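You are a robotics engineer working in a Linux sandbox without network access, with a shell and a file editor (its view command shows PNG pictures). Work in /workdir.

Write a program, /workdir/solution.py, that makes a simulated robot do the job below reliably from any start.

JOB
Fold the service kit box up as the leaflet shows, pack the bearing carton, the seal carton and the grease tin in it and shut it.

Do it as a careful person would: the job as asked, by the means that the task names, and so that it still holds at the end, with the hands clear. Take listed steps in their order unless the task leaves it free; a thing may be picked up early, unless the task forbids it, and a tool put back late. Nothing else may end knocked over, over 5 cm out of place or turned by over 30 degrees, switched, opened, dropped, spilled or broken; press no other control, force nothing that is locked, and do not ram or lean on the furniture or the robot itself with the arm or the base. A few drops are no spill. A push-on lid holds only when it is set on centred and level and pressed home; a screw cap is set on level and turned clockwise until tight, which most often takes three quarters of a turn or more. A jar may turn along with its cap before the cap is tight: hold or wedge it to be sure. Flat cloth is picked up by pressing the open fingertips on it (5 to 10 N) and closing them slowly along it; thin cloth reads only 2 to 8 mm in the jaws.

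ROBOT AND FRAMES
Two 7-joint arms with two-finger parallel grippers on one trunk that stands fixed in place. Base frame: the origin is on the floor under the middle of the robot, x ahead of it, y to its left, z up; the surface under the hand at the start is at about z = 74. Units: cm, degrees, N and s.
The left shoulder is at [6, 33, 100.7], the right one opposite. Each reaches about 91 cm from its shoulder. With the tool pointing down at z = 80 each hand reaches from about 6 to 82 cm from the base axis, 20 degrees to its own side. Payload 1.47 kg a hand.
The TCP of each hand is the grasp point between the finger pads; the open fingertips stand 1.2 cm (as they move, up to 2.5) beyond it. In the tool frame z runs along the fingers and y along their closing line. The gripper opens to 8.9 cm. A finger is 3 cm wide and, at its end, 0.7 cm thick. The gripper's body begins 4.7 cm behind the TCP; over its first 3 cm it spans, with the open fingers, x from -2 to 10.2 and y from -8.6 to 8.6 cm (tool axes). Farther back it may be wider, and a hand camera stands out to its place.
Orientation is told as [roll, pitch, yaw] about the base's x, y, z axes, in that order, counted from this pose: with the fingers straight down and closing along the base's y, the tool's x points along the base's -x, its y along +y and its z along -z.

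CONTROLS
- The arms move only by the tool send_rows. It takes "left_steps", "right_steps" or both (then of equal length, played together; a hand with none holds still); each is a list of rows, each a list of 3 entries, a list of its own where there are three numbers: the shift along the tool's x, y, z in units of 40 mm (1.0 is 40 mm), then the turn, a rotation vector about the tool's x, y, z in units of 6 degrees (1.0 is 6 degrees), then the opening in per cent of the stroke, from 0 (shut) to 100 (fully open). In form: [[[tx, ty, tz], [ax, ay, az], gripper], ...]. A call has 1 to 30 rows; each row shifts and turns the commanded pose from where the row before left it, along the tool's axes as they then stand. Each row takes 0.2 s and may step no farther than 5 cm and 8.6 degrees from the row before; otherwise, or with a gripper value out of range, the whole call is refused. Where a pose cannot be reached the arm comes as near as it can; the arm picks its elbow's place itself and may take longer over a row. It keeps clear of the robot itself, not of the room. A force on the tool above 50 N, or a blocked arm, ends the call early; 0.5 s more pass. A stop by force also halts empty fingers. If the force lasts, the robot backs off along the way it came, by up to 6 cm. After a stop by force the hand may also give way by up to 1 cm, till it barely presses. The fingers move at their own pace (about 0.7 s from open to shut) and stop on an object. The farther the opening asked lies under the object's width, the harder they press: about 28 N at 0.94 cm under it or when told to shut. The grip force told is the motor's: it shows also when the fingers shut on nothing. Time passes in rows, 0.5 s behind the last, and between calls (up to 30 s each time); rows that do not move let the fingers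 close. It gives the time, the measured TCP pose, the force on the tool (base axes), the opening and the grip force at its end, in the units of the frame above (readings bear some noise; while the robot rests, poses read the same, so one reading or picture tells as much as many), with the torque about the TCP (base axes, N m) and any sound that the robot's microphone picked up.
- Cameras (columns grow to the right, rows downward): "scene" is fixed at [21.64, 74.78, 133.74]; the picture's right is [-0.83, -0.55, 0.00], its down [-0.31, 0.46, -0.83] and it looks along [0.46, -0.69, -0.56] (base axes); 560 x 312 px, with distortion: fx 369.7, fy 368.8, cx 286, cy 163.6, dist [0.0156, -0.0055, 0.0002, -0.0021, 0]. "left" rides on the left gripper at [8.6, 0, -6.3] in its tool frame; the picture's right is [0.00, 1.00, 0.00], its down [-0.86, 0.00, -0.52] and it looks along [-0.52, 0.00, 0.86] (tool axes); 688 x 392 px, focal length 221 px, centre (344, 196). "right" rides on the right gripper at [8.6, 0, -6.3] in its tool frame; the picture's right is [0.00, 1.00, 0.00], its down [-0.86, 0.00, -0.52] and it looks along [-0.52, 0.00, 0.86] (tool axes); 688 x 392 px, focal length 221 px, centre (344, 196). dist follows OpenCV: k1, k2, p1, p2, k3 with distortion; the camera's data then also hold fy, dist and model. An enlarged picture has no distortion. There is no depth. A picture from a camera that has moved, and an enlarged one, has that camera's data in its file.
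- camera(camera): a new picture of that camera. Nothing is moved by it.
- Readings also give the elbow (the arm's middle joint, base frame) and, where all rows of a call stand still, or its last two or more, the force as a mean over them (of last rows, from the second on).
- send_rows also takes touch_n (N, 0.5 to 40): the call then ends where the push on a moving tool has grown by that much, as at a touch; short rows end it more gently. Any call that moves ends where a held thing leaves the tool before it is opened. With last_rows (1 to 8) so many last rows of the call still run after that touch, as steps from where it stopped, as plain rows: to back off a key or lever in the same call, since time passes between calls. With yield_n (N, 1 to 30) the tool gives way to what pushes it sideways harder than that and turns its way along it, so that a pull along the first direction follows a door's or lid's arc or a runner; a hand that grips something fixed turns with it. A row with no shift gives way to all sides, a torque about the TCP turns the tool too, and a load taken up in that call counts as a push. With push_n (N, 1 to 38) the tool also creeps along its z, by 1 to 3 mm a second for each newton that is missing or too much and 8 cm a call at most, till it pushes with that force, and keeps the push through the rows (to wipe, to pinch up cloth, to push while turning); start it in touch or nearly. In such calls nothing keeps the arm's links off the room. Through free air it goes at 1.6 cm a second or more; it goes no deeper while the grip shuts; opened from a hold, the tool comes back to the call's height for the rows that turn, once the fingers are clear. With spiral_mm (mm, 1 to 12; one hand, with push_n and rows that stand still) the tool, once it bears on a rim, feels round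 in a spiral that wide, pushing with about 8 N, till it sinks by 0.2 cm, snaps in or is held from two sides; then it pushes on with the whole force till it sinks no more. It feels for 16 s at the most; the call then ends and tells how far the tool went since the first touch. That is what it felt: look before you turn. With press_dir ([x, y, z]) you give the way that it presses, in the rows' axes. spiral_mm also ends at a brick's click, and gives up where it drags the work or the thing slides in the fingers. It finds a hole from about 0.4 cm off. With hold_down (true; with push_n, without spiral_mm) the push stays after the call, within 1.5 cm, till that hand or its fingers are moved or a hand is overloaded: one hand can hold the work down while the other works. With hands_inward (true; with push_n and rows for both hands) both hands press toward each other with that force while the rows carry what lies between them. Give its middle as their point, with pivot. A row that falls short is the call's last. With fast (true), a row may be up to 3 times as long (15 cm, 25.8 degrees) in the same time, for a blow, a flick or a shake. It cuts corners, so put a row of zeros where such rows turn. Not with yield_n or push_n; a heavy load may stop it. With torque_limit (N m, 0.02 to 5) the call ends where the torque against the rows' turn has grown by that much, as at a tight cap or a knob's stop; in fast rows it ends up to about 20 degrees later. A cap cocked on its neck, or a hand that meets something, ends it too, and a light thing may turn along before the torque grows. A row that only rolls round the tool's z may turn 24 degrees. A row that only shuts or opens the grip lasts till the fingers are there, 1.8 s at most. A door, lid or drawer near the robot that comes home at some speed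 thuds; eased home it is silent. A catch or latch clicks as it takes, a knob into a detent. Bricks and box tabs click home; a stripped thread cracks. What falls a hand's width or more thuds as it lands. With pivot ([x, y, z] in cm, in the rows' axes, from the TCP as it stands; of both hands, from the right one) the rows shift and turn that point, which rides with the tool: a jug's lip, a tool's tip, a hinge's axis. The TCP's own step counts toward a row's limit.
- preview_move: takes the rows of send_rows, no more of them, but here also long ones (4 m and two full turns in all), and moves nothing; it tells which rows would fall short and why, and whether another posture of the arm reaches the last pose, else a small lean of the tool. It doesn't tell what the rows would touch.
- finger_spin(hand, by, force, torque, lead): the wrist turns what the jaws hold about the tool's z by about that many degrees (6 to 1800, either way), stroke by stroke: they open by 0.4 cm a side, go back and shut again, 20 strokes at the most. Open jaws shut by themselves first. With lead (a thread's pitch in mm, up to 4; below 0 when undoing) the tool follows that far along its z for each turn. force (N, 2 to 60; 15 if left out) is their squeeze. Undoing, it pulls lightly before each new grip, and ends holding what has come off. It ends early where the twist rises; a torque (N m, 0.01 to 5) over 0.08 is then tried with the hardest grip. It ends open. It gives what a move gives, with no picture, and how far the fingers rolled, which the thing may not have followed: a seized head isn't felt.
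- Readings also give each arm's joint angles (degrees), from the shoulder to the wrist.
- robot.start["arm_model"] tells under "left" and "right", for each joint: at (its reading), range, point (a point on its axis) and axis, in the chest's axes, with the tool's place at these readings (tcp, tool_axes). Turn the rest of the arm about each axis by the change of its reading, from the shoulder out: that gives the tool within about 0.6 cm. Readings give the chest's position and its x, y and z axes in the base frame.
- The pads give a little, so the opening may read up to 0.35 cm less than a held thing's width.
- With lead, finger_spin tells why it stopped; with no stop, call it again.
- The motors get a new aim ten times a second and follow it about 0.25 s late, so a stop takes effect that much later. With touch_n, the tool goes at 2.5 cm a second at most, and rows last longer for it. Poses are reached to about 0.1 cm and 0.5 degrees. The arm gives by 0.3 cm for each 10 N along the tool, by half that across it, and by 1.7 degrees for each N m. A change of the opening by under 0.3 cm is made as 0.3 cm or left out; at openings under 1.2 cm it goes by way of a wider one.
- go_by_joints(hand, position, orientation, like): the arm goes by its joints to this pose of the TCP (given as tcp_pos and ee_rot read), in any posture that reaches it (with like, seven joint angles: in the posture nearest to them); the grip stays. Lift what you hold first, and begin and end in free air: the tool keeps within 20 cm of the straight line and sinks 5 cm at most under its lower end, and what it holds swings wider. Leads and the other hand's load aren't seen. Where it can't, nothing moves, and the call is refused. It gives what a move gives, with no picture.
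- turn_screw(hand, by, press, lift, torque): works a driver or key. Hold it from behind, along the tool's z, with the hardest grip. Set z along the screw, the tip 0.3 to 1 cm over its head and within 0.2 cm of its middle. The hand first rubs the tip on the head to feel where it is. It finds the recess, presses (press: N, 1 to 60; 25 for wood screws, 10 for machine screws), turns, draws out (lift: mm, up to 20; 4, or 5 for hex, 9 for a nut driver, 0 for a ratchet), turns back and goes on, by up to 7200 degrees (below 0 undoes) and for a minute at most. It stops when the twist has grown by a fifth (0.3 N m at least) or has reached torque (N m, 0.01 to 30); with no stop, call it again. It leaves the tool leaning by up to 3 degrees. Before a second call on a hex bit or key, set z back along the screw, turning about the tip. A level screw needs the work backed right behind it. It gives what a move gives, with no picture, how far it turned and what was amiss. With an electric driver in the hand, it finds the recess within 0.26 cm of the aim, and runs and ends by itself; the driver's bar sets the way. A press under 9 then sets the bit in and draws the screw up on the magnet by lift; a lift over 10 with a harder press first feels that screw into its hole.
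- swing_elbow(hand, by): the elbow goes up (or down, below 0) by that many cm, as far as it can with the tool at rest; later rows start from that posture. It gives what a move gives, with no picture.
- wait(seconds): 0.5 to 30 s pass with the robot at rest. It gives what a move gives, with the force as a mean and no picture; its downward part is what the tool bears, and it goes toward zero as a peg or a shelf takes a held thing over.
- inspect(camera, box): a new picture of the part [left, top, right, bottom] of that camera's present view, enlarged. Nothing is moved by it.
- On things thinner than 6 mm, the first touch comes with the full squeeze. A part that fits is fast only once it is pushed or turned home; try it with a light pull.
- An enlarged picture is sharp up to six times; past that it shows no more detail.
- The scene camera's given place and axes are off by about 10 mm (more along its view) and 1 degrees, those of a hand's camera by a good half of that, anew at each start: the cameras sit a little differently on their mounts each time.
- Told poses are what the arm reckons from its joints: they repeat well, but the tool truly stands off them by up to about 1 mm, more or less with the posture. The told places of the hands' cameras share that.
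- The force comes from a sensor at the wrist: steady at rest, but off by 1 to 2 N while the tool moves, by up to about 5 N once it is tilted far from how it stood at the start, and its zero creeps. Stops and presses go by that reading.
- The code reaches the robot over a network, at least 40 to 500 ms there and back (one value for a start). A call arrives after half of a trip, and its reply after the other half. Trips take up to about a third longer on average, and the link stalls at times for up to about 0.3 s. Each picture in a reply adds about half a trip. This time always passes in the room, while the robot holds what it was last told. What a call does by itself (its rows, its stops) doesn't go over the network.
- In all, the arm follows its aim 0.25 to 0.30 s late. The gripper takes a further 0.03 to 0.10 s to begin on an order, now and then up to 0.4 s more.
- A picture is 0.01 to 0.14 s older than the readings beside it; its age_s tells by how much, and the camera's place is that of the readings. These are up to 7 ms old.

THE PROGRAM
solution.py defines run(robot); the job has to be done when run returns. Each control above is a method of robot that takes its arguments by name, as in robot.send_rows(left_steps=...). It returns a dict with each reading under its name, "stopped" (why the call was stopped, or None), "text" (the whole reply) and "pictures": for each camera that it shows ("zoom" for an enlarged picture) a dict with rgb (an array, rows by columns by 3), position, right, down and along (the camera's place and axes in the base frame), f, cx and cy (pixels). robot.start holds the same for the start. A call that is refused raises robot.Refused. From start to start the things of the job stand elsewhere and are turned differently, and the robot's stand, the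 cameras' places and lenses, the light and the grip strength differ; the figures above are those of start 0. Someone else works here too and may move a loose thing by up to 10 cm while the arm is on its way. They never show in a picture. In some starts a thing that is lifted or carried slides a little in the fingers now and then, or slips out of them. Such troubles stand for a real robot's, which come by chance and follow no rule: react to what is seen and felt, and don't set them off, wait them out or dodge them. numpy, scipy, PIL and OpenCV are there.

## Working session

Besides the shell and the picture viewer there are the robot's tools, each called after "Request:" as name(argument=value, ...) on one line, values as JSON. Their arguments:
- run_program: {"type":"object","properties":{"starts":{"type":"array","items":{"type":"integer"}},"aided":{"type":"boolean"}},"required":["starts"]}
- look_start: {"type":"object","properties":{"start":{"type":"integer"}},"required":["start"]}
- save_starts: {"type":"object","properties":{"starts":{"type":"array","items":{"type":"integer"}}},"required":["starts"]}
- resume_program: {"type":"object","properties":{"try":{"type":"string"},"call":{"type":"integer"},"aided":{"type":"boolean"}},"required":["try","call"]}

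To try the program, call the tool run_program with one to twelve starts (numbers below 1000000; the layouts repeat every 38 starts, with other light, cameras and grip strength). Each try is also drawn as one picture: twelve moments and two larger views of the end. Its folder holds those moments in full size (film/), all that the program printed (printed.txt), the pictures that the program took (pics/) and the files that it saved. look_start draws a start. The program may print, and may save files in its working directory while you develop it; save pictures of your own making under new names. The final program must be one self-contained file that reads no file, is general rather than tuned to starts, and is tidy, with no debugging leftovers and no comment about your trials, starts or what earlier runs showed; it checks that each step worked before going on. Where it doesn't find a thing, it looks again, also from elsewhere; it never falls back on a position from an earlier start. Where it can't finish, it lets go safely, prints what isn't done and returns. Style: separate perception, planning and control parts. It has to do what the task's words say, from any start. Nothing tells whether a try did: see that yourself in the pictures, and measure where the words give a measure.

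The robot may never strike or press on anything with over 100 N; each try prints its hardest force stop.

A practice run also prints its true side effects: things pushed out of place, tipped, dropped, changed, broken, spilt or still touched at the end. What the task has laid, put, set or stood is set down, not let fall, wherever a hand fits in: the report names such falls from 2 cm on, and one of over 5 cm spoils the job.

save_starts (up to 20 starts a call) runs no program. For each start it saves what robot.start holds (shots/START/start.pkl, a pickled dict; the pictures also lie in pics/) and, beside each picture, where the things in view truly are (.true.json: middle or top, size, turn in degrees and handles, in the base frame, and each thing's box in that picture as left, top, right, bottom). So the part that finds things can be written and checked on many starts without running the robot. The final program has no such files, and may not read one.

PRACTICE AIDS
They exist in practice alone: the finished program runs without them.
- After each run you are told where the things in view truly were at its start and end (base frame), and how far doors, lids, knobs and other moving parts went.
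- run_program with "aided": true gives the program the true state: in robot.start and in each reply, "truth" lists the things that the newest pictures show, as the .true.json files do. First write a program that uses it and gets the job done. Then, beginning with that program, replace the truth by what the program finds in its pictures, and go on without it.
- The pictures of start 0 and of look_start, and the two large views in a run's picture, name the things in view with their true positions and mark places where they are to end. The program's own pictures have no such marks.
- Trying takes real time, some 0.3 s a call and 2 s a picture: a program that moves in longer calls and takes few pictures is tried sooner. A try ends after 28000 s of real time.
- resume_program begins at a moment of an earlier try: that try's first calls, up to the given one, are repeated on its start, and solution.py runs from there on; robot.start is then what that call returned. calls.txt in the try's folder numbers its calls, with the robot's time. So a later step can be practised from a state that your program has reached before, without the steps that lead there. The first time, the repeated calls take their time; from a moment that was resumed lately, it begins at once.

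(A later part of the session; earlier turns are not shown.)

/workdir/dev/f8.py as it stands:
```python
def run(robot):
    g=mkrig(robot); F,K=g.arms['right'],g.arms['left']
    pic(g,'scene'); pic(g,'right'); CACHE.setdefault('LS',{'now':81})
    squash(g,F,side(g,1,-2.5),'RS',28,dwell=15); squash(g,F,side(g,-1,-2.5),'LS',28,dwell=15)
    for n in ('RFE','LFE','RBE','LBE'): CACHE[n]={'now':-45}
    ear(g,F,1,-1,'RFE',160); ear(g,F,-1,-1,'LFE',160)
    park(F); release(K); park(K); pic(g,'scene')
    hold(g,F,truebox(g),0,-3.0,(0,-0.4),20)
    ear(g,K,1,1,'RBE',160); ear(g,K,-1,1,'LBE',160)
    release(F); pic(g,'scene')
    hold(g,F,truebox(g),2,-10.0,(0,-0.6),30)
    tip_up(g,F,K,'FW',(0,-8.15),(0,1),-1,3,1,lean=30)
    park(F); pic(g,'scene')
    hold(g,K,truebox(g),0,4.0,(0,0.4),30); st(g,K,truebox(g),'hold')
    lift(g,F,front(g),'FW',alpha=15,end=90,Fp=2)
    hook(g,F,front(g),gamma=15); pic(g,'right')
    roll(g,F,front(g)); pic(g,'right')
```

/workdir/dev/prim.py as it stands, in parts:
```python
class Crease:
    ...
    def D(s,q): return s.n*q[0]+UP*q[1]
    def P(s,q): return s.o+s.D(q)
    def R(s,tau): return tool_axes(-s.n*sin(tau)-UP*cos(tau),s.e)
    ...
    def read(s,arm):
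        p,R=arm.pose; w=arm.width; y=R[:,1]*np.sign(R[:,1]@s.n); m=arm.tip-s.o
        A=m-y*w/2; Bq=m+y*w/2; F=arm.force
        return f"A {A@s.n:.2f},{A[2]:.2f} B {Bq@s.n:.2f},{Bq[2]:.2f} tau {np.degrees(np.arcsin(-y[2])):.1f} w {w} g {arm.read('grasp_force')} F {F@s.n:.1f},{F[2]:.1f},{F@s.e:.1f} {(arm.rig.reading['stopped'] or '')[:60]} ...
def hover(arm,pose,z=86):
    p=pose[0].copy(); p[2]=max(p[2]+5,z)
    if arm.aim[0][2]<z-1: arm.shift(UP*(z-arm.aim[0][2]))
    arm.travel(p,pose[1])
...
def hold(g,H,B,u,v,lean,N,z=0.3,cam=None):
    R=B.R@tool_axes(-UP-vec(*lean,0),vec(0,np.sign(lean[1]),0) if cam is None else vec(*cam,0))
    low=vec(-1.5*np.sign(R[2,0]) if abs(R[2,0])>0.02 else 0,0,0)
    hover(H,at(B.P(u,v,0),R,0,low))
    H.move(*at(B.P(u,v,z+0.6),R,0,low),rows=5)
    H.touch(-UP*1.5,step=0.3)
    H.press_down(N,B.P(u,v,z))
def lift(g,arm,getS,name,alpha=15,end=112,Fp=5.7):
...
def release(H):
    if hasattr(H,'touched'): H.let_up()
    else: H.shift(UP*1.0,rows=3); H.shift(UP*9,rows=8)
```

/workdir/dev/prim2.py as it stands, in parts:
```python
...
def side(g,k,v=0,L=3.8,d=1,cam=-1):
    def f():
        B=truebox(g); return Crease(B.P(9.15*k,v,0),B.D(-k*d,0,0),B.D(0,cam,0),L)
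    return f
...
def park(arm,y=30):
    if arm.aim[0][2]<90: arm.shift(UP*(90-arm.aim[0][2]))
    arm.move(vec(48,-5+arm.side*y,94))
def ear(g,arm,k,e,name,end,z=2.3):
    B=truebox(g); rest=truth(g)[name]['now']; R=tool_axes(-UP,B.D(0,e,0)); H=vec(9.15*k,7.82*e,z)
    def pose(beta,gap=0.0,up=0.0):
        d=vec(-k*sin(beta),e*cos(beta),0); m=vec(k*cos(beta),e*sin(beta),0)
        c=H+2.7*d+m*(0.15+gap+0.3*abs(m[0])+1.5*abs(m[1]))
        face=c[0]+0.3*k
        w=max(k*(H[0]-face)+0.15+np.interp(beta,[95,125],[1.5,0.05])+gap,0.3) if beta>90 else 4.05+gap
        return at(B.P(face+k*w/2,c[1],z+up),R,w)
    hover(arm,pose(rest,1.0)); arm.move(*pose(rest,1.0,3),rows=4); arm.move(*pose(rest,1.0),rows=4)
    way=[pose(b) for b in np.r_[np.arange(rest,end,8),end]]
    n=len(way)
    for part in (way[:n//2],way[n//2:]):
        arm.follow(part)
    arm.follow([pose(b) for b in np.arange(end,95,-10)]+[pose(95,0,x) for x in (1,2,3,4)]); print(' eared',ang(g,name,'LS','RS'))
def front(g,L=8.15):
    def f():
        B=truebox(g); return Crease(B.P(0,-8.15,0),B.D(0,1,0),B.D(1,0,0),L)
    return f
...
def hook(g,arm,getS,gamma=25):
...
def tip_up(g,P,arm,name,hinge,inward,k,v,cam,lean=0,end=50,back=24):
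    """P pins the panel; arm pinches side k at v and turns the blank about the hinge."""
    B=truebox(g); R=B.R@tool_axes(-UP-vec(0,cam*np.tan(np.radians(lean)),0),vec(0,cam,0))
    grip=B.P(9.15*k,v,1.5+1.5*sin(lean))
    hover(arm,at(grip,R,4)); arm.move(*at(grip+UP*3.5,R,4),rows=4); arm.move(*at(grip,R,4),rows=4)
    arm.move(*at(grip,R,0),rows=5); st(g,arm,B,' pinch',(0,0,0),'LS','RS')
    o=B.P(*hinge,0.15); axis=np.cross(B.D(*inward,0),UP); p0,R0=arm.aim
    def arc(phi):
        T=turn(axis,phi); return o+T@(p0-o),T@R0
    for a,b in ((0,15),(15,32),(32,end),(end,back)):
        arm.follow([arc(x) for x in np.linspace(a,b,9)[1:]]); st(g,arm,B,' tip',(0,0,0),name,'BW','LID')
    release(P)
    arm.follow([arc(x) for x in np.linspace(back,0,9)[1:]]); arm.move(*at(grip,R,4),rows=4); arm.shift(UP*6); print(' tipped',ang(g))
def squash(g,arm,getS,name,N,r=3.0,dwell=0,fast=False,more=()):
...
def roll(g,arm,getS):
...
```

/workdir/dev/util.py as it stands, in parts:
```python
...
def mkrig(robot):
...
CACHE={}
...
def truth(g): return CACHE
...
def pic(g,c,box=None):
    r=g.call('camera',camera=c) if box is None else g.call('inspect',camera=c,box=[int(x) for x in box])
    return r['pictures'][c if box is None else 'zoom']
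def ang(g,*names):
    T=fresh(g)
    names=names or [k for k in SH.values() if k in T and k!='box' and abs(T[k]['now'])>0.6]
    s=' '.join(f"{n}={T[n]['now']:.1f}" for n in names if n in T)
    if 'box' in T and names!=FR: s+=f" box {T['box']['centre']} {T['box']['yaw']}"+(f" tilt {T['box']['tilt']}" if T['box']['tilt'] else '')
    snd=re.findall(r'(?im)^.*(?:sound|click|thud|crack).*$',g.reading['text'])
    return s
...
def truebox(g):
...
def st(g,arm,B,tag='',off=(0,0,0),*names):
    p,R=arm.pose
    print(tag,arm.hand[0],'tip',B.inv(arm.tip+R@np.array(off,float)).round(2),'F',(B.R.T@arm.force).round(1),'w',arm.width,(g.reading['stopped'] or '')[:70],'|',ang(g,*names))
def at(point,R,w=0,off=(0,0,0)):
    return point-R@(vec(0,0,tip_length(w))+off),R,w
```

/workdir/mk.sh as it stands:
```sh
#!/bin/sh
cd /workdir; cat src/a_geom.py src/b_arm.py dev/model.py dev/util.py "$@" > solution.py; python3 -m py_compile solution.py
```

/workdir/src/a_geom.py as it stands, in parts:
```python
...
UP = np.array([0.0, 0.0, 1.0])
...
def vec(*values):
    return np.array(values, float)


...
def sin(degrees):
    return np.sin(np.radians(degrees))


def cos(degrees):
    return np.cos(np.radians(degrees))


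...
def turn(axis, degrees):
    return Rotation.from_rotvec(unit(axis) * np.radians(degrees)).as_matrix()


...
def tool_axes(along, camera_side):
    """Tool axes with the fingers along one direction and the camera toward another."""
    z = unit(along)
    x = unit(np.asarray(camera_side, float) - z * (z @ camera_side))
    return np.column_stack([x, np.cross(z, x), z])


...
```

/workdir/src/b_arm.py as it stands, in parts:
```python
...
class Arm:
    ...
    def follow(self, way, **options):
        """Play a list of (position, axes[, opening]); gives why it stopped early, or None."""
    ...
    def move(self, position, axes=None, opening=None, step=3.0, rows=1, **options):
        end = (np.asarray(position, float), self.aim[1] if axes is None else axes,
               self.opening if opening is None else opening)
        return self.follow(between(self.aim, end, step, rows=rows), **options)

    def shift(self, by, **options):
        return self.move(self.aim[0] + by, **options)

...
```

Request:
resume_program(try="038_start33", call=165, aided=true)

```text
start 33: the program ran to its end; ended at 540 s after 122 calls; force stops 1, the hardest at 50 N; side effects: none; picture: runs/043_start33/film.png
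truly, at the start (base frame, cm): service kit box middle [53.2, -4.5, 74.1], turned -7.0 degrees; bearing carton middle [48.8, -34.0, 74.8], turned 114.0 degrees; service kit box inside top [53.3, -4.3, 74.3], turned -7.0 degrees; seal carton middle [58.8, -47.4, 74.8], turned 176.0 degrees; grease tin middle [73.7, 26.6, 74.9], turned 94.0 degrees; service kit box left back ear middle [43.5, 6.8, 74.1], turned to 0.0 degrees (shut 90.0, open 0.0); service kit box left lid wing middle [45.5, 16.5, 74.1], turned to 0.0 degrees (shut 90.0, open 0.0); service kit box left side middle [42.3, -3.1, 74.1], turned to 0.0 degrees (shut 90.0, open 0.0); service kit box back wall middle [54.4, 5.6, 74.1], turned to -0.0 degrees (shut 90.0, open 0.0); service kit box lid middle [55.6, 15.0, 74.1], turned to 0.0 degrees (shut 90.0, open 0.0); service kit box left front ear middle [41.1, -13.2, 74.1], turned to 0.0 degrees (shut 90.0, open 0.0); service kit box inner wall middle [51.5, -18.9, 74.1], turned to 0.0 degrees (shut 90.0, open 0.0); service kit box wall top middle [51.8, -16.7, 74.1], turned to 0.0 degrees (shut 90.0, open 0.0); service kit box front wall middle [52.1, -14.5, 74.1], turned to -0.0 degrees (shut 90.0, open 0.0); service kit box lid flap middle [56.6, 24.1, 74.1], turned to 0.0 degrees (shut 90.0, open 0.0); service kit box right lid wing middle [65.7, 14.1, 74.1], turned to 0.0 degrees (shut 90.0, open 0.0)
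truly, at the end (base frame, cm): service kit box middle [51.9, -0.4, 74.2], turned -8.0 degrees; bearing carton middle [48.8, -34.0, 74.8], turned 114.0 degrees; service kit box inside top [51.9, -0.3, 74.3], turned -8.0 degrees; seal carton middle [58.8, -47.4, 74.8], turned 176.0 degrees; grease tin middle [73.7, 26.6, 74.9], turned 94.0 degrees; service kit box inner wall middle [50.1, -13.7, 77.2], turned to 30.7 degrees (shut 90.0, open 0.0); service kit box wall top middle [50.3, -12.4, 75.5], turned to 7.4 degrees (shut 90.0, open 0.0); service kit box front wall middle [50.5, -10.3, 74.8], turned to 18.8 degrees (shut 90.0, open 0.0); service kit box back wall middle [53.2, 9.5, 74.2], turned to -0.0 degrees (shut 90.0, open 0.0); service kit box right side middle [62.7, -1.9, 74.8], turned to 20.8 degrees (shut 90.0, open 0.0); service kit box left side middle [41.1, 1.0, 75.1], turned to 29.6 degrees (shut 90.0, open 0.0); service kit box left front ear middle [39.9, -9.1, 75.3], turned to 5.1 degrees (shut 90.0, open 0.0); service kit box right front ear middle [61.0, -11.8, 75.6], turned to 22.1 degrees (shut 90.0, open 0.0); service kit box right back ear middle [63.9, 8.0, 75.0], turned to 4.1 degrees (shut 90.0, open 0.0); service kit box left back ear middle [42.6, 10.9, 75.2], turned to 4.2 degrees (shut 90.0, open 0.0); service kit box lid middle [54.5, 19.0, 74.1], turned to 0.0 degrees (shut 90.0, open 0.0)
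truly, parts that move: service kit box left back ear turns from 90 (shut) to 0 (open) degrees: 0 at the start, -78.9 to 24.2 on the way, 4.2 at the end; service kit box left lid wing turns from 90 (shut) to 0 (open) degrees: 0 at the start, 0 to 7.8 on the way, 7.8 at the end; service kit box left side turns from 90 (shut) to 0 (open) degrees: 0 at the start, 0 to 160.7 on the way, 29.6 at the end; service kit box back wall turns from 90 (shut) to 0 (open) degrees: -0 at the start, -2.2 to 7.3 on the way, -0 at the end; service kit box lid turns from 90 (shut) to 0 (open) degrees: 0 at the start, -0.4 to 4.1 on the way, 0 at the end; service kit box left front ear turns from 90 (shut) to 0 (open) degrees: 0 at the start, -78.9 to 47.1 on the way, 5.1 at the end; service kit box inner wall turns from 90 (shut) to 0 (open) degrees: 0 at the start, 0 to 57.5 on the way, 30.7 at the end; service kit box wall top turns from 90 (shut) to 0 (open) degrees: 0 at the start, -0.2 to 19.2 on the way, 7.4 at the end
5.3, 74.1] -7.0
 hook A -7.58,2.81 B -7.58,2.81 tau 0.3 w 0.0 g 18.3 F -4.9,-4.9,3.2  FW=-1.1 WT=16.9 IW=28.1 LS=83.2 RS=83.2 LFE=4.8 RFE=3.6
 hook A -5.78,5.80 B -5.78,5.80 tau 0.9 w 0.0 g 17.9 F -15.1,-3.0,1.9  FW=0.1 WT=11.0 IW=57.5 LS=58.6 RS=58.5 LFE=7.0 RFE=5.9
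 hook A -2.42,7.15 B -2.42,7.15 tau 0.4 w 0.0 g 17.9 F -0.0,0.0,0.7 stopped in row 4 (left hand): the force on the tool passed i FW=1.0 WT=4.3 IW=29.6 LS=62.1 RS=77.7 LFE=4.5 RFE=3.2
 hook A 0.91,7.23 B 0.91,7.23 tau -0.1 w 0.0 g 18.7 F -0.1,0.4,0.7  FW=1.0 WT=4.3 IW=29.6 LS=62.5 RS=78.0 LFE=4.5 RFE=3.2
 hook A 2.29,5.88 B 2.29,5.88 tau -0.1 w 0.0 g 18.6 F -0.2,0.3,0.7  FW=1.0 WT=4.3 IW=29.6 LS=62.5 RS=78.0 LFE=4.5 RFE=3.2
 hook A 2.85,3.90 B 2.85,3.90 tau 0.0 w 0.0 g 18.2 F -0.3,0.3,0.6  FW=1.0 WT=4.3 IW=29.6 LS=62.5 RS=78.0 LFE=4.5 RFE=3.2
 hook A 2.68,2.91 B 2.68,2.91 tau 0.0 w 0.0 g 18.3 F -0.3,0.0,0.8  FW=1.0 WT=4.3 IW=29.6 LS=62.5 RS=78.0 LFE=4.5 RFE=3.2
 hooked FW=0.0 WT=4.5 IW=21.8 LS=62.5 RS=78.0 LFE=4.5 RFE=3.2
 at A -4.45,0.11 B 0.22,7.47 tau -57.6 w 8.71 g 2.3 F -4.4,6.1,0.2  FW=1.7 WT=5.9 IW=26.9 LS=62.5 RS=78.0 LFE=4.5 RFE=3.2
 up A -0.97,2.89 B 3.83,10.37 tau -57.3 w 8.89 g 7.6 F -10.3,-5.5,0.7  FW=2.8 WT=5.5 IW=26.0 LS=60.9 RS=68.6 LFE=4.5 RFE=4.2
 in A -0.03,3.36 B 0.87,7.64 tau -78.2 w 4.38 g 0.5 F 1.4,0.7,-1.3  FW=4.0 WT=4.3 IW=23.8 LS=51.9 RS=61.8 LFE=5.1 RFE=5.1
 roll A -0.29,2.78 B 1.59,7.11 tau -66.5 w 4.72 g 2.8 F -2.6,-5.1,0.1  FW=4.0 WT=4.3 IW=23.8 LS=51.9 RS=62.4 LFE=5.1 RFE=5.0
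 roll A -0.54,2.38 B 2.41,6.12 tau -51.7 w 4.76 g 4.0 F -6.2,-5.1,0.1  FW=3.8 WT=4.3 IW=23.6 LS=51.9 RS=62.4 LFE=4.9 RFE=5.0
 roll A -0.75,1.88 B 2.97,4.89 tau -39.0 w 4.79 g 5.1 F -9.2,-4.5,-0.3  FW=3.0 WT=6.9 IW=32.8 LS=51.4 RS=61.9 LFE=4.5 RFE=5.0
 roll A -0.92,1.66 B 2.95,3.52 tau -25.7 w 4.3 g 6.7 F -12.7,-3.5,-0.4  FW=3.6 WT=9.4 IW=41.7 LS=37.4 RS=51.2 LFE=4.5 RFE=6.4
 roll A -0.49,1.60 B 2.62,2.27 tau -12.3 w 3.18 g 0.1 F -2.3,-1.5,0.9 stopped in row 4 (right hand): the held thing left the tool; FW=21.4 WT=12.5 IW=36.2 LS=8.5 RS=17.8 LFE=21.0 RFE=24.6
 roll A 0.20,1.43 B 2.05,1.44 tau -0.5 w 1.85 g 13.2 F 0.2,4.7,0.4  FW=50.6 WT=13.1 IW=32.0 LS=4.1 RS=9.8 LFE=47.1 RFE=51.0
 roll A 0.04,1.57 B 1.75,1.60 tau -1.3 w 1.71 g 21.5 F 2.7,10.7,-0.5  FW=41.9 WT=18.1 IW=35.0 LS=4.9 RS=11.0 LFE=36.3 RFE=43.1
 shut A 0.04,1.57 B 1.75,1.60 tau -1.3 w 1.71 g 21.7 F 2.3,10.4,-0.2  FW=41.8 WT=18.2 IW=35.0 LS=4.9 RS=11.0 LFE=36.3 RFE=43.1
 rolled FW=18.9 WT=7.4 IW=30.9 LS=29.6 RS=20.7 LFE=5.1 RFE=22.2
```

```bash
cd /workdir && head -32 runs/043_start33/printed.txt | cut -c1-190
```

```text
 squash 28 3.0 15 False  12N:153 24N:160 31N:161 A 2.07,1.08 B 2.07,1.08 tau -0.2 w 0.0 g 20.2 F 2.8,30.3,0.7  RS=160.9 box [51.1, -5.3, 74.1] 
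   -> RS=96.4 box [51.1, -5.3, 74.1] -
 squash 28 3.0 15 False  10N:150 19N:159 28N:160 A 1.94,1.01 B 1.94,1.01 tau -0.3 w 0.0 g 20.6 F 0.2,27.2,1.3  LS=160.7 box [51.1, -5.3, 74.1] 
   -> LS=96.1 box [51.1, -5.3, 74.1] -
 eared RFE=3.4 LS=96.0 RS=96.5 box [51.6, -4.6, 74.1] -5.0
 eared LFE=4.8 LS=92.5 RS=96.5 box [51.6, -4.8, 74.1] -4.0
 eared RBE=4.8 LS=92.5 RS=93.0 box [50.7, -5.0, 74.1] -6.0
 eared LBE=4.8 LS=92.8 RS=93.0 box [51.0, -5.2, 74.1] -7.0
 pinch l tip [-9.16  2.95  2.18] F [-2.8 -0.2  0.8] w 0.28  | LS=90.5 RS=93.0 box [50.6, -5.1, 74.2] -7.0
 tip l tip [-9.17  2.36  4.86] F [-2.6  5.4 -1.8] w 0.32  | FW=1.6 BW=-1.0 LID=-0.3 box [50.6, -5.3, 76.2] -7.0 tilt 11
 tip l tip [-9.22  0.96  7.67] F [-6.5 12.4  2. ] w 0.32  | FW=0.3 BW=-1.0 LID=-0.3 box [50.4, -6.1, 78.6] -6.0 tilt 21
 tip l tip [-9.13 -1.45  9.78] F [-6.7 17.1  0.8] w 0.35  | FW=-0.9 BW=-1.0 LID=-0.3 box [50.5, -7.5, 80.4] -4.0 tilt 30
 tip l tip [-9.02  1.08  6.65] F [ 3.1 -1.1 -8.6] w 0.32  | FW=0.6 BW=-1.0 LID=-0.4 box [50.8, -5.8, 77.5] -6.0 tilt 17
 tipped LS=90.0 RS=86.5 LFE=4.3 RFE=3.3 LBE=4.8 FW=0.9 WT=6.8 IW=1.4 LW=7.8 box [50.8, -5.2, 74.2] -7.0
hold l tip [0.   2.69 0.84] F [-0.1 -0.1 30.3] w 0.0  | LS=90.0 RS=86.5 LFE=4.3 RFE=3.3 LBE=4.8 RBE=4.7 FW=0.9 WT=6.8 IW=1.4 box [50.8, -5.3, 74.1] -7.0
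 lift A -4.97,6.47 B -0.14,7.77 tau -15.0 w 5.0 g 0.0 F -0.2,0.1,0.7  FW=0.9 box [50.8, -5.3, 74.1] -7.0
 lift A 0.07,7.50 B 4.90,8.80 tau -15.0 w 5.0 g 0.1 F -0.0,0.3,0.6  FW=0.9 box [50.8, -5.3, 74.1] -7.0
 lifted FW=0.9 box [50.8, -5.3, 74.1] -7.0
 hook A -7.58,2.81 B -7.58,2.81 tau 0.3 w 0.0 g 18.3 F -4.9,-4.9,3.2  FW=-1.1 WT=16.9 IW=28.1 LS=83.2 RS=83.2 LFE=4.8 RFE=3.6
 hook A -5.78,5.80 B -5.78,5.80 tau 0.9 w 0.0 g 17.9 F -15.1,-3.0,1.9  FW=0.1 WT=11.0 IW=57.5 LS=58.6 RS=58.5 LFE=7.0 RFE=5.9
 hook A -2.42,7.15 B -2.42,7.15 tau 0.4 w 0.0 g 17.9 F -0.0,0.0,0.7 stopped in row 4 (left hand): the force on the tool passed i FW=1.0 WT=4.3 IW=29.6 LS=62.1 RS=77.7 LFE=4.5 RFE=3.2
 hook A 0.91,7.23 B 0.91,7.23 tau -0.1 w 0.0 g 18.7 F -0.1,0.4,0.7  FW=1.0 WT=4.3 IW=29.6 LS=62.5 RS=78.0 LFE=4.5 RFE=3.2
 hook A 2.29,5.88 B 2.29,5.88 tau -0.1 w 0.0 g 18.6 F -0.2,0.3,0.7  FW=1.0 WT=4.3 IW=29.6 LS=62.5 RS=78.0 LFE=4.5 RFE=3.2
 hook A 2.85,3.90 B 2.85,3.90 tau 0.0 w 0.0 g 18.2 F -0.3,0.3,0.6  FW=1.0 WT=4.3 IW=29.6 LS=62.5 RS=78.0 LFE=4.5 RFE=3.2
 hook A 2.68,2.91 B 2.68,2.91 tau 0.0 w 0.0 g 18.3 F -0.3,0.0,0.8  FW=1.0 WT=4.3 IW=29.6 LS=62.5 RS=78.0 LFE=4.5 RFE=3.2
 hooked FW=0.0 WT=4.5 IW=21.8 LS=62.5 RS=78.0 LFE=4.5 RFE=3.2
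 at A -4.45,0.11 B 0.22,7.47 tau -57.6 w 8.71 g 2.3 F -4.4,6.1,0.2  FW=1.7 WT=5.9 IW=26.9 LS=62.5 RS=78.0 LFE=4.5 RFE=3.2
 up A -0.97,2.89 B 3.83,10.37 tau -57.3 w 8.89 g 7.6 F -10.3,-5.5,0.7  FW=2.8 WT=5.5 IW=26.0 LS=60.9 RS=68.6 LFE=4.5 RFE=4.2
 in A -0.03,3.36 B 0.87,7.64 tau -78.2 w 4.38 g 0.5 F 1.4,0.7,-1.3  FW=4.0 WT=4.3 IW=23.8 LS=51.9 RS=61.8 LFE=5.1 RFE=5.1
 roll A -0.29,2.78 B 1.59,7.11 tau -66.5 w 4.72 g 2.8 F -2.6,-5.1,0.1  FW=4.0 WT=4.3 IW=23.8 LS=51.9 RS=62.4 LFE=5.1 RFE=5.0
 roll A -0.54,2.38 B 2.41,6.12 tau -51.7 w 4.76 g 4.0 F -6.2,-5.1,0.1  FW=3.8 WT=4.3 IW=23.6 LS=51.9 RS=62.4 LFE=4.9 RFE=5.0
 roll A -0.75,1.88 B 2.97,4.89 tau -39.0 w 4.79 g 5.1 F -9.2,-4.5,-0.3  FW=3.0 WT=6.9 IW=32.8 LS=51.4 RS=61.9 LFE=4.5 RFE=5.0
```

```bash
cd /workdir && python3 - <<'EOF'
s=open('dev/prim2.py').read()
a=s.index('def ear('); b=s.index('def front(')
s=s[:a]+'''def need(g,name,lo,hi=200):
    a=truth(g)[name]['now']
    if not lo<a<hi: print('FAILED',name,a); raise SystemExit
def ear(g,arm,k,e,name,end,verbose=False):
    B=truebox(g); rest=truth(g)[name]['now']; H=vec(9.15*k,7.82*e,0); sn='LS' if k<0 else 'RS'
    def frame(beta): return vec(-k*sin(beta),e*cos(beta),0),vec(k*cos(beta),e*sin(beta),0)
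    R1=B.R@tool_axes(vec(-k*sin(10),0,-cos(10)),vec(0,e,0))
    def low(beta,gap=0.0,up=0.0):
        d,m=frame(beta); c=H+3.1*d+m*(0.15+gap+1.5*abs(m[1])); w=5.5
        y=R1[:,1]*np.sign(R1[:,1]@B.D(-k,0,0))
        return at(B.P(c[0],c[1],0.8+up)+y*w/2,R1,w)
    hover(arm,low(rest,1.0),z=82); arm.move(*low(rest,1.0,4),rows=4); arm.move(*low(rest,1.0),rows=4)
    way=[low(b) for b in np.r_[np.arange(rest,112,7)]]
    for i in range(0,len(way),6 if verbose else 30):
        arm.follow(way[i:i+(6 if verbose else 30)])
        if verbose: st(g,arm,B,' ear',(0,0,0),name,sn)
    arm.follow([low(b) for b in np.arange(105,40,-12)]+[low(45,0.3,x) for x in (1,2,3,4)])
    need(g,name,30); rest=truth(g)[name]['now']; R=tool_axes(-UP,B.D(0,e,0)); z=2.3
    def pose(beta,gap=0.0,up=0.0):
        d,m=frame(beta)
        c=H+2.7*d+m*(0.15+gap+0.3*abs(m[0])+1.5*abs(m[1]))
        face=c[0]+0.3*k
        w=max(k*(H[0]-face)+0.15+np.interp(beta,[95,125],[1.5,0.05])+gap,0.3) if beta>90 else 4.05+gap
        return at(B.P(face+k*w/2,c[1],z+up),R,w)
    arm.move(*pose(rest,1.2,3),rows=4); arm.move(*pose(rest,1.2),rows=4)
    arm.follow([pose(b) for b in np.r_[np.arange(rest,end,8),end]]); peak=truth(g)[name]['now']
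    arm.follow([pose(b) for b in np.arange(end,95,-10)]+[pose(95,0,x) for x in (1,2,3,4)]); print(' eared',rest,peak,ang(g,name,'LS','RS'))
    need(g,name,70)
'''+s[b:]
open('dev/prim2.py','w').write(s)
s=open('dev/f8.py').read()
s=s.replace("""    squash(g,F,side(g,1,-2.5),'RS',28,dwell=15); squash(g,F,side(g,-1,-2.5),'LS',28,dwell=15)
""","").replace("ear(g,F,1,-1,'RFE',160)","ear(g,F,1,-1,'RFE',160,True)").replace("    park(F); pic(g,'scene')\n","    need(g,'FW',8); park(F); pic(g,'scene')\n").replace("    hook(","    need(g,'FW',30); hook(")
open('dev/f8.py','w').write(s)
EOF
./mk.sh dev/prim.py dev/prim2.py dev/f8.py; sed -n '166,192p' runs/043_start33/calls.txt | tr '\n' ';'
```

```text
166 295.9 s camera;167 296.1 s camera;168 297.3 s go_by_joints;169 298.7 s send_rows;170 301.2 s send_rows;171 302.6 s send_rows;172 304.0 s send_rows;173 305.5 s send_rows;174 321.1 s wait;175 325.3 s send_rows;176 327.7 s go_by_joints;177 329.9 s send_rows;178 332.3 s send_rows;179 333.8 s send_rows;180 335.2 s send_rows;181 336.6 s send_rows;182 352.2 s wait;183 355.8 s send_rows;184 356.9 s send_rows;185 358.7 s go_by_joints;186 360.1 s send_rows;187 361.5 s send_rows;188 364.8 s send_rows;189 368.8 s send_rows;190 371.8 s send_rows;191 372.8 s send_rows;192 374.6 s go_by_joints;
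```

Request:
resume_program(try="043_start33", call=183, aided=true)

```text
start 33: the program ran to its end; ended at 403 s after 23 calls; force stops 1, the hardest at 50 N; side effects: kit box is still touched; picture: runs/044_start33/film.png
truly, at the start (base frame, cm): service kit box middle [53.2, -4.5, 74.1], turned -7.0 degrees; bearing carton middle [48.8, -34.0, 74.8], turned 114.0 degrees; service kit box inside top [53.3, -4.3, 74.3], turned -7.0 degrees; seal carton middle [58.8, -47.4, 74.8], turned 176.0 degrees; grease tin middle [73.7, 26.6, 74.9], turned 94.0 degrees; service kit box left back ear middle [43.5, 6.8, 74.1], turned to 0.0 degrees (shut 90.0, open 0.0); service kit box left lid wing middle [45.5, 16.5, 74.1], turned to 0.0 degrees (shut 90.0, open 0.0); service kit box left side middle [42.3, -3.1, 74.1], turned to 0.0 degrees (shut 90.0, open 0.0); service kit box back wall middle [54.4, 5.6, 74.1], turned to -0.0 degrees (shut 90.0, open 0.0); service kit box lid middle [55.6, 15.0, 74.1], turned to 0.0 degrees (shut 90.0, open 0.0); service kit box left front ear middle [41.1, -13.2, 74.1], turned to 0.0 degrees (shut 90.0, open 0.0); service kit box inner wall middle [51.5, -18.9, 74.1], turned to 0.0 degrees (shut 90.0, open 0.0); service kit box wall top middle [51.8, -16.7, 74.1], turned to 0.0 degrees (shut 90.0, open 0.0); service kit box front wall middle [52.1, -14.5, 74.1], turned to -0.0 degrees (shut 90.0, open 0.0); service kit box lid flap middle [56.6, 24.1, 74.1], turned to 0.0 degrees (shut 90.0, open 0.0); service kit box right lid wing middle [65.7, 14.1, 74.1], turned to 0.0 degrees (shut 90.0, open 0.0)
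truly, at the end (base frame, cm): service kit box middle [51.7, -2.6, 74.1], turned -16.0 degrees; bearing carton middle [48.8, -34.0, 74.8], turned 114.0 degrees; service kit box inside top [51.7, -2.5, 74.3], turned -16.0 degrees; seal carton middle [58.8, -47.4, 74.8], turned 176.0 degrees; grease tin middle [73.7, 26.6, 74.9], turned 94.0 degrees; service kit box left front ear middle [42.1, -9.5, 76.0], turned to 51.4 degrees (shut 90.0, open 0.0); service kit box back wall middle [54.5, 7.0, 74.1], turned to 0.0 degrees (shut 90.0, open 0.0); service kit box left side middle [42.9, -0.1, 76.1], turned to 89.8 degrees (shut 90.0, open 0.0); service kit box right side middle [60.5, -5.2, 76.1], turned to 90.2 degrees (shut 90.0, open 0.0); service kit box wall top middle [48.2, -14.5, 74.2], turned to 0.0 degrees (shut 90.0, open 0.0); service kit box inner wall middle [47.6, -16.6, 74.2], turned to 0.0 degrees (shut 90.0, open 0.0); service kit box front wall middle [48.9, -12.3, 74.2], turned to 0.1 degrees (shut 90.0, open 0.0); service kit box right front ear middle [56.0, -12.3, 76.0], turned to 82.6 degrees (shut 90.0, open 0.0); service kit box left back ear middle [44.0, 9.3, 76.0], turned to -45.3 degrees (shut 90.0, open 0.0); service kit box right back ear middle [64.6, 3.4, 76.0], turned to -45.3 degrees (shut 90.0, open 0.0); service kit box lid middle [57.2, 16.2, 74.1], turned to -0.0 degrees (shut 90.0, open 0.0)
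truly, parts that move: service kit box left back ear turns from 90 (shut) to 0 (open) degrees: 0 at the start, -78.9 to 0 on the way, -45.3 at the end; service kit box left lid wing turns from 90 (shut) to 0 (open) degrees: 0 at the start, 0 to 0 on the way, 0 at the end; service kit box left side turns from 90 (shut) to 0 (open) degrees: 0 at the start, 0 to 160.7 on the way, 89.8 at the end; service kit box back wall turns from 90 (shut) to 0 (open) degrees: -0 at the start, -0 to -0 on the way, 0 at the end; service kit box lid turns from 90 (shut) to 0 (open) degrees: 0 at the start, 0 to 0 on the way, -0 at the end; service kit box left front ear turns from 90 (shut) to 0 (open) degrees: 0 at the start, -78.9 to 94.9 on the way, 51.4 at the end; service kit box inner wall turns from 90 (shut) to 0 (open) degrees: 0 at the start, 0 to 0 on the way, 0 at the end; service kit box wall top turns from 90 (shut) to 0 (open) degrees: 0 at the start, 0 to 0 on the way, 0 at the end
 ear r tip [  7.32 -10.8    1.34] F [0.8 0.6 0.1] w 5.49  | RFE=-10.5 RS=95.9 box [51.1, -5.3, 74.1] -9.0
 ear r tip [  5.63 -10.96   1.35] F [3.  0.1 0.2] w 5.53  | RFE=25.9 RS=95.1 box [51.1, -5.3, 74.1] -9.0
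 ear r tip [  3.8  -10.2    1.28] F [ 1.1 -0.4  0. ] w 5.49  | RFE=73.2 RS=92.5 box [51.1, -5.3, 74.1] -9.0
 ear r tip [ 2.97 -8.24  1.29] F [ 0.7 -0.7  0.2] w 5.49  | RFE=119.3 RS=92.2 box [51.1, -5.3, 74.1] -9.0
 eared 59.5 159.6 RFE=82.8 LS=96.1 RS=90.2 box [51.1, -5.3, 74.1] -9.0
 eared 48.7 90.7 LFE=51.4 LS=89.8 RS=90.2 box [51.7, -2.6, 74.1] -16.0
FAILED LFE 51.4
```

```bash
cd /workdir && python3 - <<'EOF'
s=open('dev/prim2.py').read()
a=s.index('def ear('); b=s.index('def front(')
s=s[:a]+'''def leaned(B,k,pose,deg):
    o=B.P(9.15*k,0,0.15); T=turn(B.D(0,k,0),deg); return (o+T@(pose[0]-o),T@pose[1])+tuple(pose[2:])
def grip_side(g,arm,k,v,cam,lean,out=0):
    B=truebox(g); R=B.R@tool_axes(-UP-vec(0,cam*np.tan(np.radians(lean)),0),vec(0,cam,0))
    grip=B.P(9.15*k,v,1.5+1.5*sin(lean)); P=lambda up,w:leaned(B,k,at(grip+UP*up,R,w),out)
    hover(arm,P(0,4),z=84); arm.move(*P(3.5,4),rows=4); arm.move(*P(0,4),rows=4); arm.move(*P(0,0),rows=6); arm.loose=P(0,4)
def ungrip(arm): arm.move(*arm.loose,rows=4); arm.shift(UP*7,rows=4)
def ear(g,arm,k,e,name,end,out=7):
    B=truebox(g); rest=truth(g)[name]['now']; H=vec(9.15*k,7.82*e,0); R=tool_axes(-UP,B.D(0,e,0)); z=2.3
    def pose(beta,gap=0.0,up=0.0):
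        d,m=vec(-k*sin(beta),e*cos(beta),0),vec(k*cos(beta),e*sin(beta),0)
        c=H+2.7*d+m*(0.15+gap+0.3*abs(m[0])+1.5*abs(m[1]))
        face=c[0]+0.3*k
        w=max(k*(H[0]-face)+0.15+np.interp(beta,[95,125],[1.5,0.05])+gap,0.3) if beta>90 else 4.05+gap
        return leaned(B,k,at(B.P(face+k*w/2,c[1],z+up),R,w),out)
    hover(arm,pose(rest,1.2),z=84); arm.move(*pose(rest,1.2,3),rows=4); arm.move(*pose(rest,1.2),rows=4)
    arm.follow([pose(b) for b in np.r_[np.arange(rest,end,8),end]]); peak=truth(g)[name]['now']
    arm.follow([pose(b) for b in np.arange(end,65,-10)]+[pose(65,0,x) for x in (1,2,3,4)]); print(' eared',rest,peak,ang(g,name,'LS','RS'))
    need(g,name,65)
'''+s[b:]
a=s.index("    B=truebox(g); R=B.R@tool_axes(-UP-vec(0,cam*np.tan(np.radians(lean)),0),vec(0,cam,0))\n    grip=B.P(9.15*k,v,1.5+1.5*sin(lean))\n    hover(arm,at"); b=s.index("    o=B.P(*hinge,0.15)")
s=s[:a]+"    B=truebox(g); grip_side(g,arm,k,v,cam,lean)\n"+s[b:]
s=s.replace("arm.move(*at(grip,R,4),rows=4); arm.shift(UP*6); print(' tipped'","ungrip(arm); print(' tipped'")
open('dev/prim2.py','w').write(s)
EOF
cat > dev/f8.py <<'EOF'
def run(robot):
    g=mkrig(robot); F,K=g.arms['right'],g.arms['left']
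    release(K); pic(g,'scene')
    for n in ('RFE','LFE','RBE','LBE'): CACHE[n]={'now':-45}
    for k,c in ((-1,'L'),(1,'R')):
        F.shift(vec(0,-4,3)); grip_side(g,K,k,2.5,1,22,7); ear(g,F,k,-1,c+'FE',155); ungrip(K); K.shift(vec(0,4,2))
        grip_side(g,F,k,-2.5,-1,22,7); ear(g,K,k,1,c+'BE',155); ungrip(F)
    pic(g,'scene'); print(ang(g))
    hold(g,F,truebox(g),2,-10.0,(0,-0.6),30)
    tip_up(g,F,K,'FW',(0,-8.15),(0,1),-1,3,1,lean=30)
    need(g,'FW',8); park(F); pic(g,'scene')
    hold(g,K,truebox(g),0,4.0,(0,0.4),30); st(g,K,truebox(g),'hold')
    lift(g,F,front(g),'FW',alpha=15,end=90,Fp=2)
    need(g,'FW',30); hook(g,F,front(g),gamma=15); pic(g,'right')
    roll(g,F,front(g)); pic(g,'right')
EOF
./mk.sh dev/prim.py dev/prim2.py dev/f8.py
```

```text
(no output)
```

Request:
resume_program(try="043_start33", call=183, aided=true)

```text
start 33: the program crashed; ended at 444 s after 47 calls; force stops 0; side effects: kit box right side is still touched; picture: runs/045_start33/film.png
truly, at the start (base frame, cm): service kit box middle [53.2, -4.5, 74.1], turned -7.0 degrees; bearing carton middle [48.8, -34.0, 74.8], turned 114.0 degrees; service kit box inside top [53.3, -4.3, 74.3], turned -7.0 degrees; seal carton middle [58.8, -47.4, 74.8], turned 176.0 degrees; grease tin middle [73.7, 26.6, 74.9], turned 94.0 degrees; service kit box left back ear middle [43.5, 6.8, 74.1], turned to 0.0 degrees (shut 90.0, open 0.0); service kit box left lid wing middle [45.5, 16.5, 74.1], turned to 0.0 degrees (shut 90.0, open 0.0); service kit box left side middle [42.3, -3.1, 74.1], turned to 0.0 degrees (shut 90.0, open 0.0); service kit box back wall middle [54.4, 5.6, 74.1], turned to -0.0 degrees (shut 90.0, open 0.0); service kit box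 lid middle [55.6, 15.0, 74.1], turned to 0.0 degrees (shut 90.0, open 0.0); service kit box left front ear middle [41.1, -13.2, 74.1], turned to 0.0 degrees (shut 90.0, open 0.0); service kit box inner wall middle [51.5, -18.9, 74.1], turned to 0.0 degrees (shut 90.0, open 0.0); service kit box wall top middle [51.8, -16.7, 74.1], turned to 0.0 degrees (shut 90.0, open 0.0); service kit box front wall middle [52.1, -14.5, 74.1], turned to -0.0 degrees (shut 90.0, open 0.0); service kit box lid flap middle [56.6, 24.1, 74.1], turned to 0.0 degrees (shut 90.0, open 0.0); service kit box right lid wing middle [65.7, 14.1, 74.1], turned to 0.0 degrees (shut 90.0, open 0.0)
truly, at the end (base frame, cm): service kit box middle [50.5, -4.9, 74.2], turned -8.0 degrees; bearing carton middle [48.8, -34.0, 74.8], turned 114.0 degrees; service kit box inside top [50.5, -4.7, 74.3], turned -8.0 degrees; seal carton middle [58.8, -47.4, 74.8], turned 176.0 degrees; service kit box right side middle [59.8, -6.2, 76.1], turned to 83.0 degrees (shut 90.0, open 0.0); service kit box right front ear middle [56.4, -14.0, 76.3], turned to 80.7 degrees (shut 90.0, open 0.0); service kit box right back ear middle [62.7, 2.8, 75.8], turned to -45.3 degrees (shut 90.0, open 0.0); service kit box front wall middle [49.1, -14.9, 74.2], turned to 0.1 degrees (shut 90.0, open 0.0); service kit box wall top middle [48.8, -17.1, 74.2], turned to -0.0 degrees (shut 90.0, open 0.0); service kit box inner wall middle [48.5, -19.3, 74.2], turned to -0.0 degrees (shut 90.0, open 0.0); service kit box back wall middle [52.0, 5.1, 74.2], turned to -0.0 degrees (shut 90.0, open 0.0); service kit box left front ear middle [42.3, -12.0, 76.3], turned to 80.3 degrees (shut 90.0, open 0.0); service kit box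 left side middle [41.2, -3.6, 76.1], turned to 82.8 degrees (shut 90.0, open 0.0); service kit box left back ear middle [44.5, 4.3, 76.3], turned to 79.4 degrees (shut 90.0, open 0.0); service kit box lid middle [53.3, 14.5, 74.1], turned to 0.0 degrees (shut 90.0, open 0.0); service kit box left lid wing middle [43.3, 16.2, 74.3], turned to 7.8 degrees (shut 90.0, open 0.0)
truly, parts that move: service kit box left back ear turns from 90 (shut) to 0 (open) degrees: 0 at the start, -45.4 to 153.4 on the way, 79.4 at the end; service kit box left lid wing turns from 90 (shut) to 0 (open) degrees: 0 at the start, 0 to 7.8 on the way, 7.8 at the end; service kit box left side turns from 90 (shut) to 0 (open) degrees: 0 at the start, 0 to 96.1 on the way, 82.8 at the end; service kit box back wall turns from 90 (shut) to 0 (open) degrees: -0 at the start, -0.1 to 0.1 on the way, -0 at the end; service kit box lid turns from 90 (shut) to 0 (open) degrees: 0 at the start, 0 to 0 on the way, 0 at the end; service kit box left front ear turns from 90 (shut) to 0 (open) degrees: 0 at the start, -45.3 to 154.5 on the way, 80.3 at the end; service kit box inner wall turns from 90 (shut) to 0 (open) degrees: 0 at the start, 0 to 0 on the way, -0 at the end; service kit box wall top turns from 90 (shut) to 0 (open) degrees: 0 at the start, 0 to 0 on the way, -0 at the end
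 eared -45.3 154.5 LFE=80.4 LS=83.0 RS=96.3 box [50.4, -4.8, 74.2] -9.0
 eared -45.3 153.4 LBE=79.5 LS=82.8 RS=96.3 box [50.4, -4.8, 74.2] -8.0
 eared -45.2 155.8 RFE=80.8 RS=82.7 box [50.5, -4.9, 74.2] -8.0
Traceback (most recent call last):
  File "solution.py", line 518, in run
    grip_side(g,F,k,-2.5,-1,22,7); ear(g,K,k,1,c+'BE',155); ungrip(F)
                                   ~~~^^^^^^^^^^^^^^^^^^^^
  File "solution.py", line 446, in ear
    hover(arm,pose(rest,1.2),z=84); arm.move(*pose(rest,1.2,3),rows=4); arm.move(*pose(rest,1.2),rows=4)
    ~~~~~^^^^^^^^^^^^^^^^^^^^^^^^^
  File "solution.py", line 324, in hover
    arm.travel(p,pose[1])
    ~~~~~~~~~~^^^^^^^^^^^
  File "solution.py", line 216, in travel
    raise Trouble(f"the {self.hand} hand cannot reach {np.round(position, 1)}")
<run_path>.Trouble: the left hand cannot reach [67.8  0.6 84. ]
```

```bash
cd /workdir && python3 - <<'EOF'
s=open('dev/prim2.py').read()
s=s.replace("""        return leaned(B,k,at(B.P(face+k*w/2,c[1],z+up),R,w),out)
""","""        if beta<90: w=np.interp(beta,[0,50],[1.5,w])
        p=leaned(B,k,(B.P(face+k*w/2,c[1],z+up),R),out)[0]
        return at(p,leaned(B,k,(p,R),np.interp(beta,[60,120],[0,out]))[1],w)
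""")
s=s.replace("arm.loose=P(0,4)\ndef ungrip(arm): arm.move(*arm.loose,rows=4);","arm.loose=leaned(B,k,at(grip,R,4),-1); arm.upright=leaned(B,k,at(grip,R,0),-1)\ndef ungrip(arm): arm.move(*arm.upright,rows=4); arm.move(*arm.loose,rows=4);")
open('dev/prim2.py','w').write(s)
EOF
./mk.sh dev/prim.py dev/prim2.py dev/f8.py
```

```text
(no output)
```

Request:
resume_program(try="043_start33", call=183, aided=true)

```text
start 33: the program ran to its end; ended at 565 s after 121 calls; force stops 0; side effects: kit box is still touched; picture: runs/046_start33/film.png
truly, at the start (base frame, cm): service kit box middle [53.2, -4.5, 74.1], turned -7.0 degrees; bearing carton middle [48.8, -34.0, 74.8], turned 114.0 degrees; service kit box inside top [53.3, -4.3, 74.3], turned -7.0 degrees; seal carton middle [58.8, -47.4, 74.8], turned 176.0 degrees; grease tin middle [73.7, 26.6, 74.9], turned 94.0 degrees; service kit box left back ear middle [43.5, 6.8, 74.1], turned to 0.0 degrees (shut 90.0, open 0.0); service kit box left lid wing middle [45.5, 16.5, 74.1], turned to 0.0 degrees (shut 90.0, open 0.0); service kit box left side middle [42.3, -3.1, 74.1], turned to 0.0 degrees (shut 90.0, open 0.0); service kit box back wall middle [54.4, 5.6, 74.1], turned to -0.0 degrees (shut 90.0, open 0.0); service kit box lid middle [55.6, 15.0, 74.1], turned to 0.0 degrees (shut 90.0, open 0.0); service kit box left front ear middle [41.1, -13.2, 74.1], turned to 0.0 degrees (shut 90.0, open 0.0); service kit box inner wall middle [51.5, -18.9, 74.1], turned to 0.0 degrees (shut 90.0, open 0.0); service kit box wall top middle [51.8, -16.7, 74.1], turned to 0.0 degrees (shut 90.0, open 0.0); service kit box front wall middle [52.1, -14.5, 74.1], turned to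 -0.0 degrees (shut 90.0, open 0.0); service kit box lid flap middle [56.6, 24.1, 74.1], turned to 0.0 degrees (shut 90.0, open 0.0); service kit box right lid wing middle [65.7, 14.1, 74.1], turned to 0.0 degrees (shut 90.0, open 0.0)
truly, at the end (base frame, cm): service kit box middle [50.9, -4.5, 74.1], turned -8.0 degrees; bearing carton middle [48.8, -34.0, 74.8], turned 114.0 degrees; service kit box inside top [51.0, -4.3, 74.3], turned -8.0 degrees; seal carton middle [58.8, -47.4, 74.8], turned 176.0 degrees; grease tin middle [73.7, 26.6, 74.9], turned 94.0 degrees; service kit box inner wall middle [49.7, -13.3, 79.0], turned to 34.6 degrees (shut 90.0, open 0.0); service kit box wall top middle [49.5, -14.9, 77.5], turned to 54.2 degrees (shut 90.0, open 0.0); service kit box back wall middle [52.3, 5.5, 74.2], turned to 0.1 degrees (shut 90.0, open 0.0); service kit box front wall middle [49.6, -13.8, 75.6], turned to 51.2 degrees (shut 90.0, open 0.0); service kit box right back ear middle [59.0, 2.7, 76.0], turned to 80.0 degrees (shut 90.0, open 0.0); service kit box left back ear middle [45.1, 4.6, 76.0], turned to 79.7 degrees (shut 90.0, open 0.0); service kit box left front ear middle [43.1, -11.4, 76.0], turned to 86.7 degrees (shut 90.0, open 0.0); service kit box right side middle [60.0, -5.8, 76.1], turned to 90.0 degrees (shut 90.0, open 0.0); service kit box left side middle [41.9, -3.2, 76.1], turned to 90.0 degrees (shut 90.0, open 0.0); service kit box right front ear middle [56.6, -13.3, 76.0], turned to 86.7 degrees (shut 90.0, open 0.0); service kit box lid middle [53.6, 14.9, 74.2], turned to -0.1 degrees (shut 90.0, open 0.0)
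truly, parts that move: service kit box left back ear turns from 90 (shut) to 0 (open) degrees: 0 at the start, -45.4 to 154 on the way, 79.7 at the end; service kit box left lid wing turns from 90 (shut) to 0 (open) degrees: 0 at the start, 0 to 7.8 on the way, 7.8 at the end; service kit box left side turns from 90 (shut) to 0 (open) degrees: 0 at the start, 0 to 96.1 on the way, 90 at the end; service kit box back wall turns from 90 (shut) to 0 (open) degrees: -0 at the start, -0.9 to 0.1 on the way, 0.1 at the end; service kit box lid turns from 90 (shut) to 0 (open) degrees: 0 at the start, -0.3 to 0.2 on the way, -0.1 at the end; service kit box left front ear turns from 90 (shut) to 0 (open) degrees: 0 at the start, -45.3 to 154.6 on the way, 86.7 at the end; service kit box inner wall turns from 90 (shut) to 0 (open) degrees: 0 at the start, -1.5 to 65.4 on the way, 34.6 at the end; service kit box wall top turns from 90 (shut) to 0 (open) degrees: 0 at the start, 0 to 97.4 on the way, 54.2 at the end
, 74.1] -8.0
 lift A -0.10,7.58 B 4.81,8.88 tau -14.8 w 5.08 g 0.8 F -2.2,0.2,-0.1  FW=84.2 box [50.8, -4.8, 74.1] -8.0
 lifted FW=40.0 box [50.8, -4.8, 74.1] -8.0
 hook A -3.99,6.97 B -3.99,6.97 tau 0.0 w 0.0 g 22.2 F -3.4,6.3,-1.3  FW=64.1 WT=5.9 IW=5.6 LS=86.4 RS=85.5 LFE=86.0 RFE=85.6
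 hook A -0.77,7.48 B -0.77,7.48 tau 0.1 w 0.0 g 22.8 F -1.9,1.2,0.9  FW=85.2 WT=5.7 IW=4.8 LS=86.4 RS=85.5 LFE=88.9 RFE=88.8
 hook A 1.29,7.13 B 1.29,7.13 tau 0.0 w 0.0 g 23.2 F -4.7,1.9,1.2  FW=90.8 WT=19.5 IW=12.5 LS=86.4 RS=85.5 LFE=90.2 RFE=90.3
 hook A 2.70,5.76 B 2.70,5.76 tau -0.1 w 0.0 g 22.6 F -2.8,3.7,1.8  FW=90.8 WT=50.9 IW=12.6 LS=86.5 RS=86.1 LFE=90.3 RFE=91.7
 hook A 3.18,3.85 B 3.18,3.85 tau -0.3 w 0.0 g 22.0 F -0.3,5.0,0.6  FW=90.7 WT=86.6 IW=10.8 LS=88.7 RS=88.6 LFE=90.0 RFE=92.5
 hook A 3.13,3.36 B 3.13,3.36 tau -0.3 w 0.0 g 23.3 F 0.1,6.1,0.6  FW=90.7 WT=96.4 IW=10.5 LS=89.9 RS=90.2 LFE=90.0 RFE=91.8
 hooked FW=38.5 WT=36.1 IW=-1.5 LS=88.7 RS=89.1 LFE=83.8 RFE=84.2
 at A -3.53,2.05 B 1.01,9.36 tau -58.1 w 8.61 g 0.1 F -0.2,0.6,1.0  FW=38.8 WT=36.1 IW=-1.5 LS=88.7 RS=89.1 LFE=83.8 RFE=84.3
 up A -0.29,3.40 B 4.31,10.71 tau -57.8 w 8.64 g 1.7 F -2.9,0.1,0.7  FW=85.1 WT=36.4 IW=-1.5 LS=88.0 RS=88.5 LFE=89.0 RFE=89.1
 in A -0.20,3.43 B 1.39,7.42 tau -68.2 w 4.3 g 0.2 F -2.1,1.5,0.8  FW=81.4 WT=36.8 IW=-1.4 LS=87.9 RS=88.3 LFE=88.6 RFE=88.7
 roll A -0.18,2.96 B 2.37,6.85 tau -56.8 w 4.65 g 0.9 F -2.2,0.7,0.7  FW=80.0 WT=53.2 IW=1.3 LS=87.9 RS=88.3 LFE=88.5 RFE=88.5
 roll A -0.06,2.65 B 3.34,5.82 tau -43.0 w 4.65 g 0.8 F -1.2,2.0,0.9  FW=81.9 WT=68.6 IW=3.6 LS=87.9 RS=88.3 LFE=88.7 RFE=88.7
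 roll A -0.13,2.14 B 3.64,4.38 tau -30.7 w 4.38 g 0.4 F -0.0,2.6,-0.3  FW=80.3 WT=88.9 IW=6.5 LS=87.9 RS=88.3 LFE=88.5 RFE=88.6
 roll A -0.02,2.19 B 3.49,3.28 tau -17.2 w 3.67 g 1.5 F -1.4,7.3,-2.1  FW=82.3 WT=92.4 IW=19.7 LS=89.9 RS=89.9 LFE=89.0 RFE=89.0
 roll A 0.11,1.98 B 3.10,2.28 tau -5.6 w 3.01 g 2.2 F 1.6,2.3,1.0 stopped in row 4 (right hand): the held thing left the tool; FW=86.5 WT=91.4 IW=40.3 LS=90.0 RS=90.0 LFE=89.3 RFE=89.3
 roll A 0.12,1.45 B 2.15,1.48 tau -0.6 w 2.03 g 5.4 F 3.7,7.5,0.6  FW=88.3 WT=97.4 IW=58.8 LS=90.0 RS=90.0 LFE=89.4 RFE=89.4
 roll A 0.12,1.45 B 2.08,1.48 tau -0.9 w 1.96 g 25.1 F 8.4,9.1,0.3  FW=88.2 WT=93.7 IW=64.3 LS=90.0 RS=90.0 LFE=89.4 RFE=89.4
 shut A 0.10,1.43 B 2.03,1.46 tau -1.0 w 1.93 g 25.0 F 8.6,9.0,0.4  FW=88.3 WT=93.0 IW=65.4 LS=90.0 RS=90.0 LFE=89.4 RFE=89.4
 rolled FW=51.2 WT=54.2 IW=34.6 LS=90.0 RS=90.0 LFE=86.7 RFE=86.7
```

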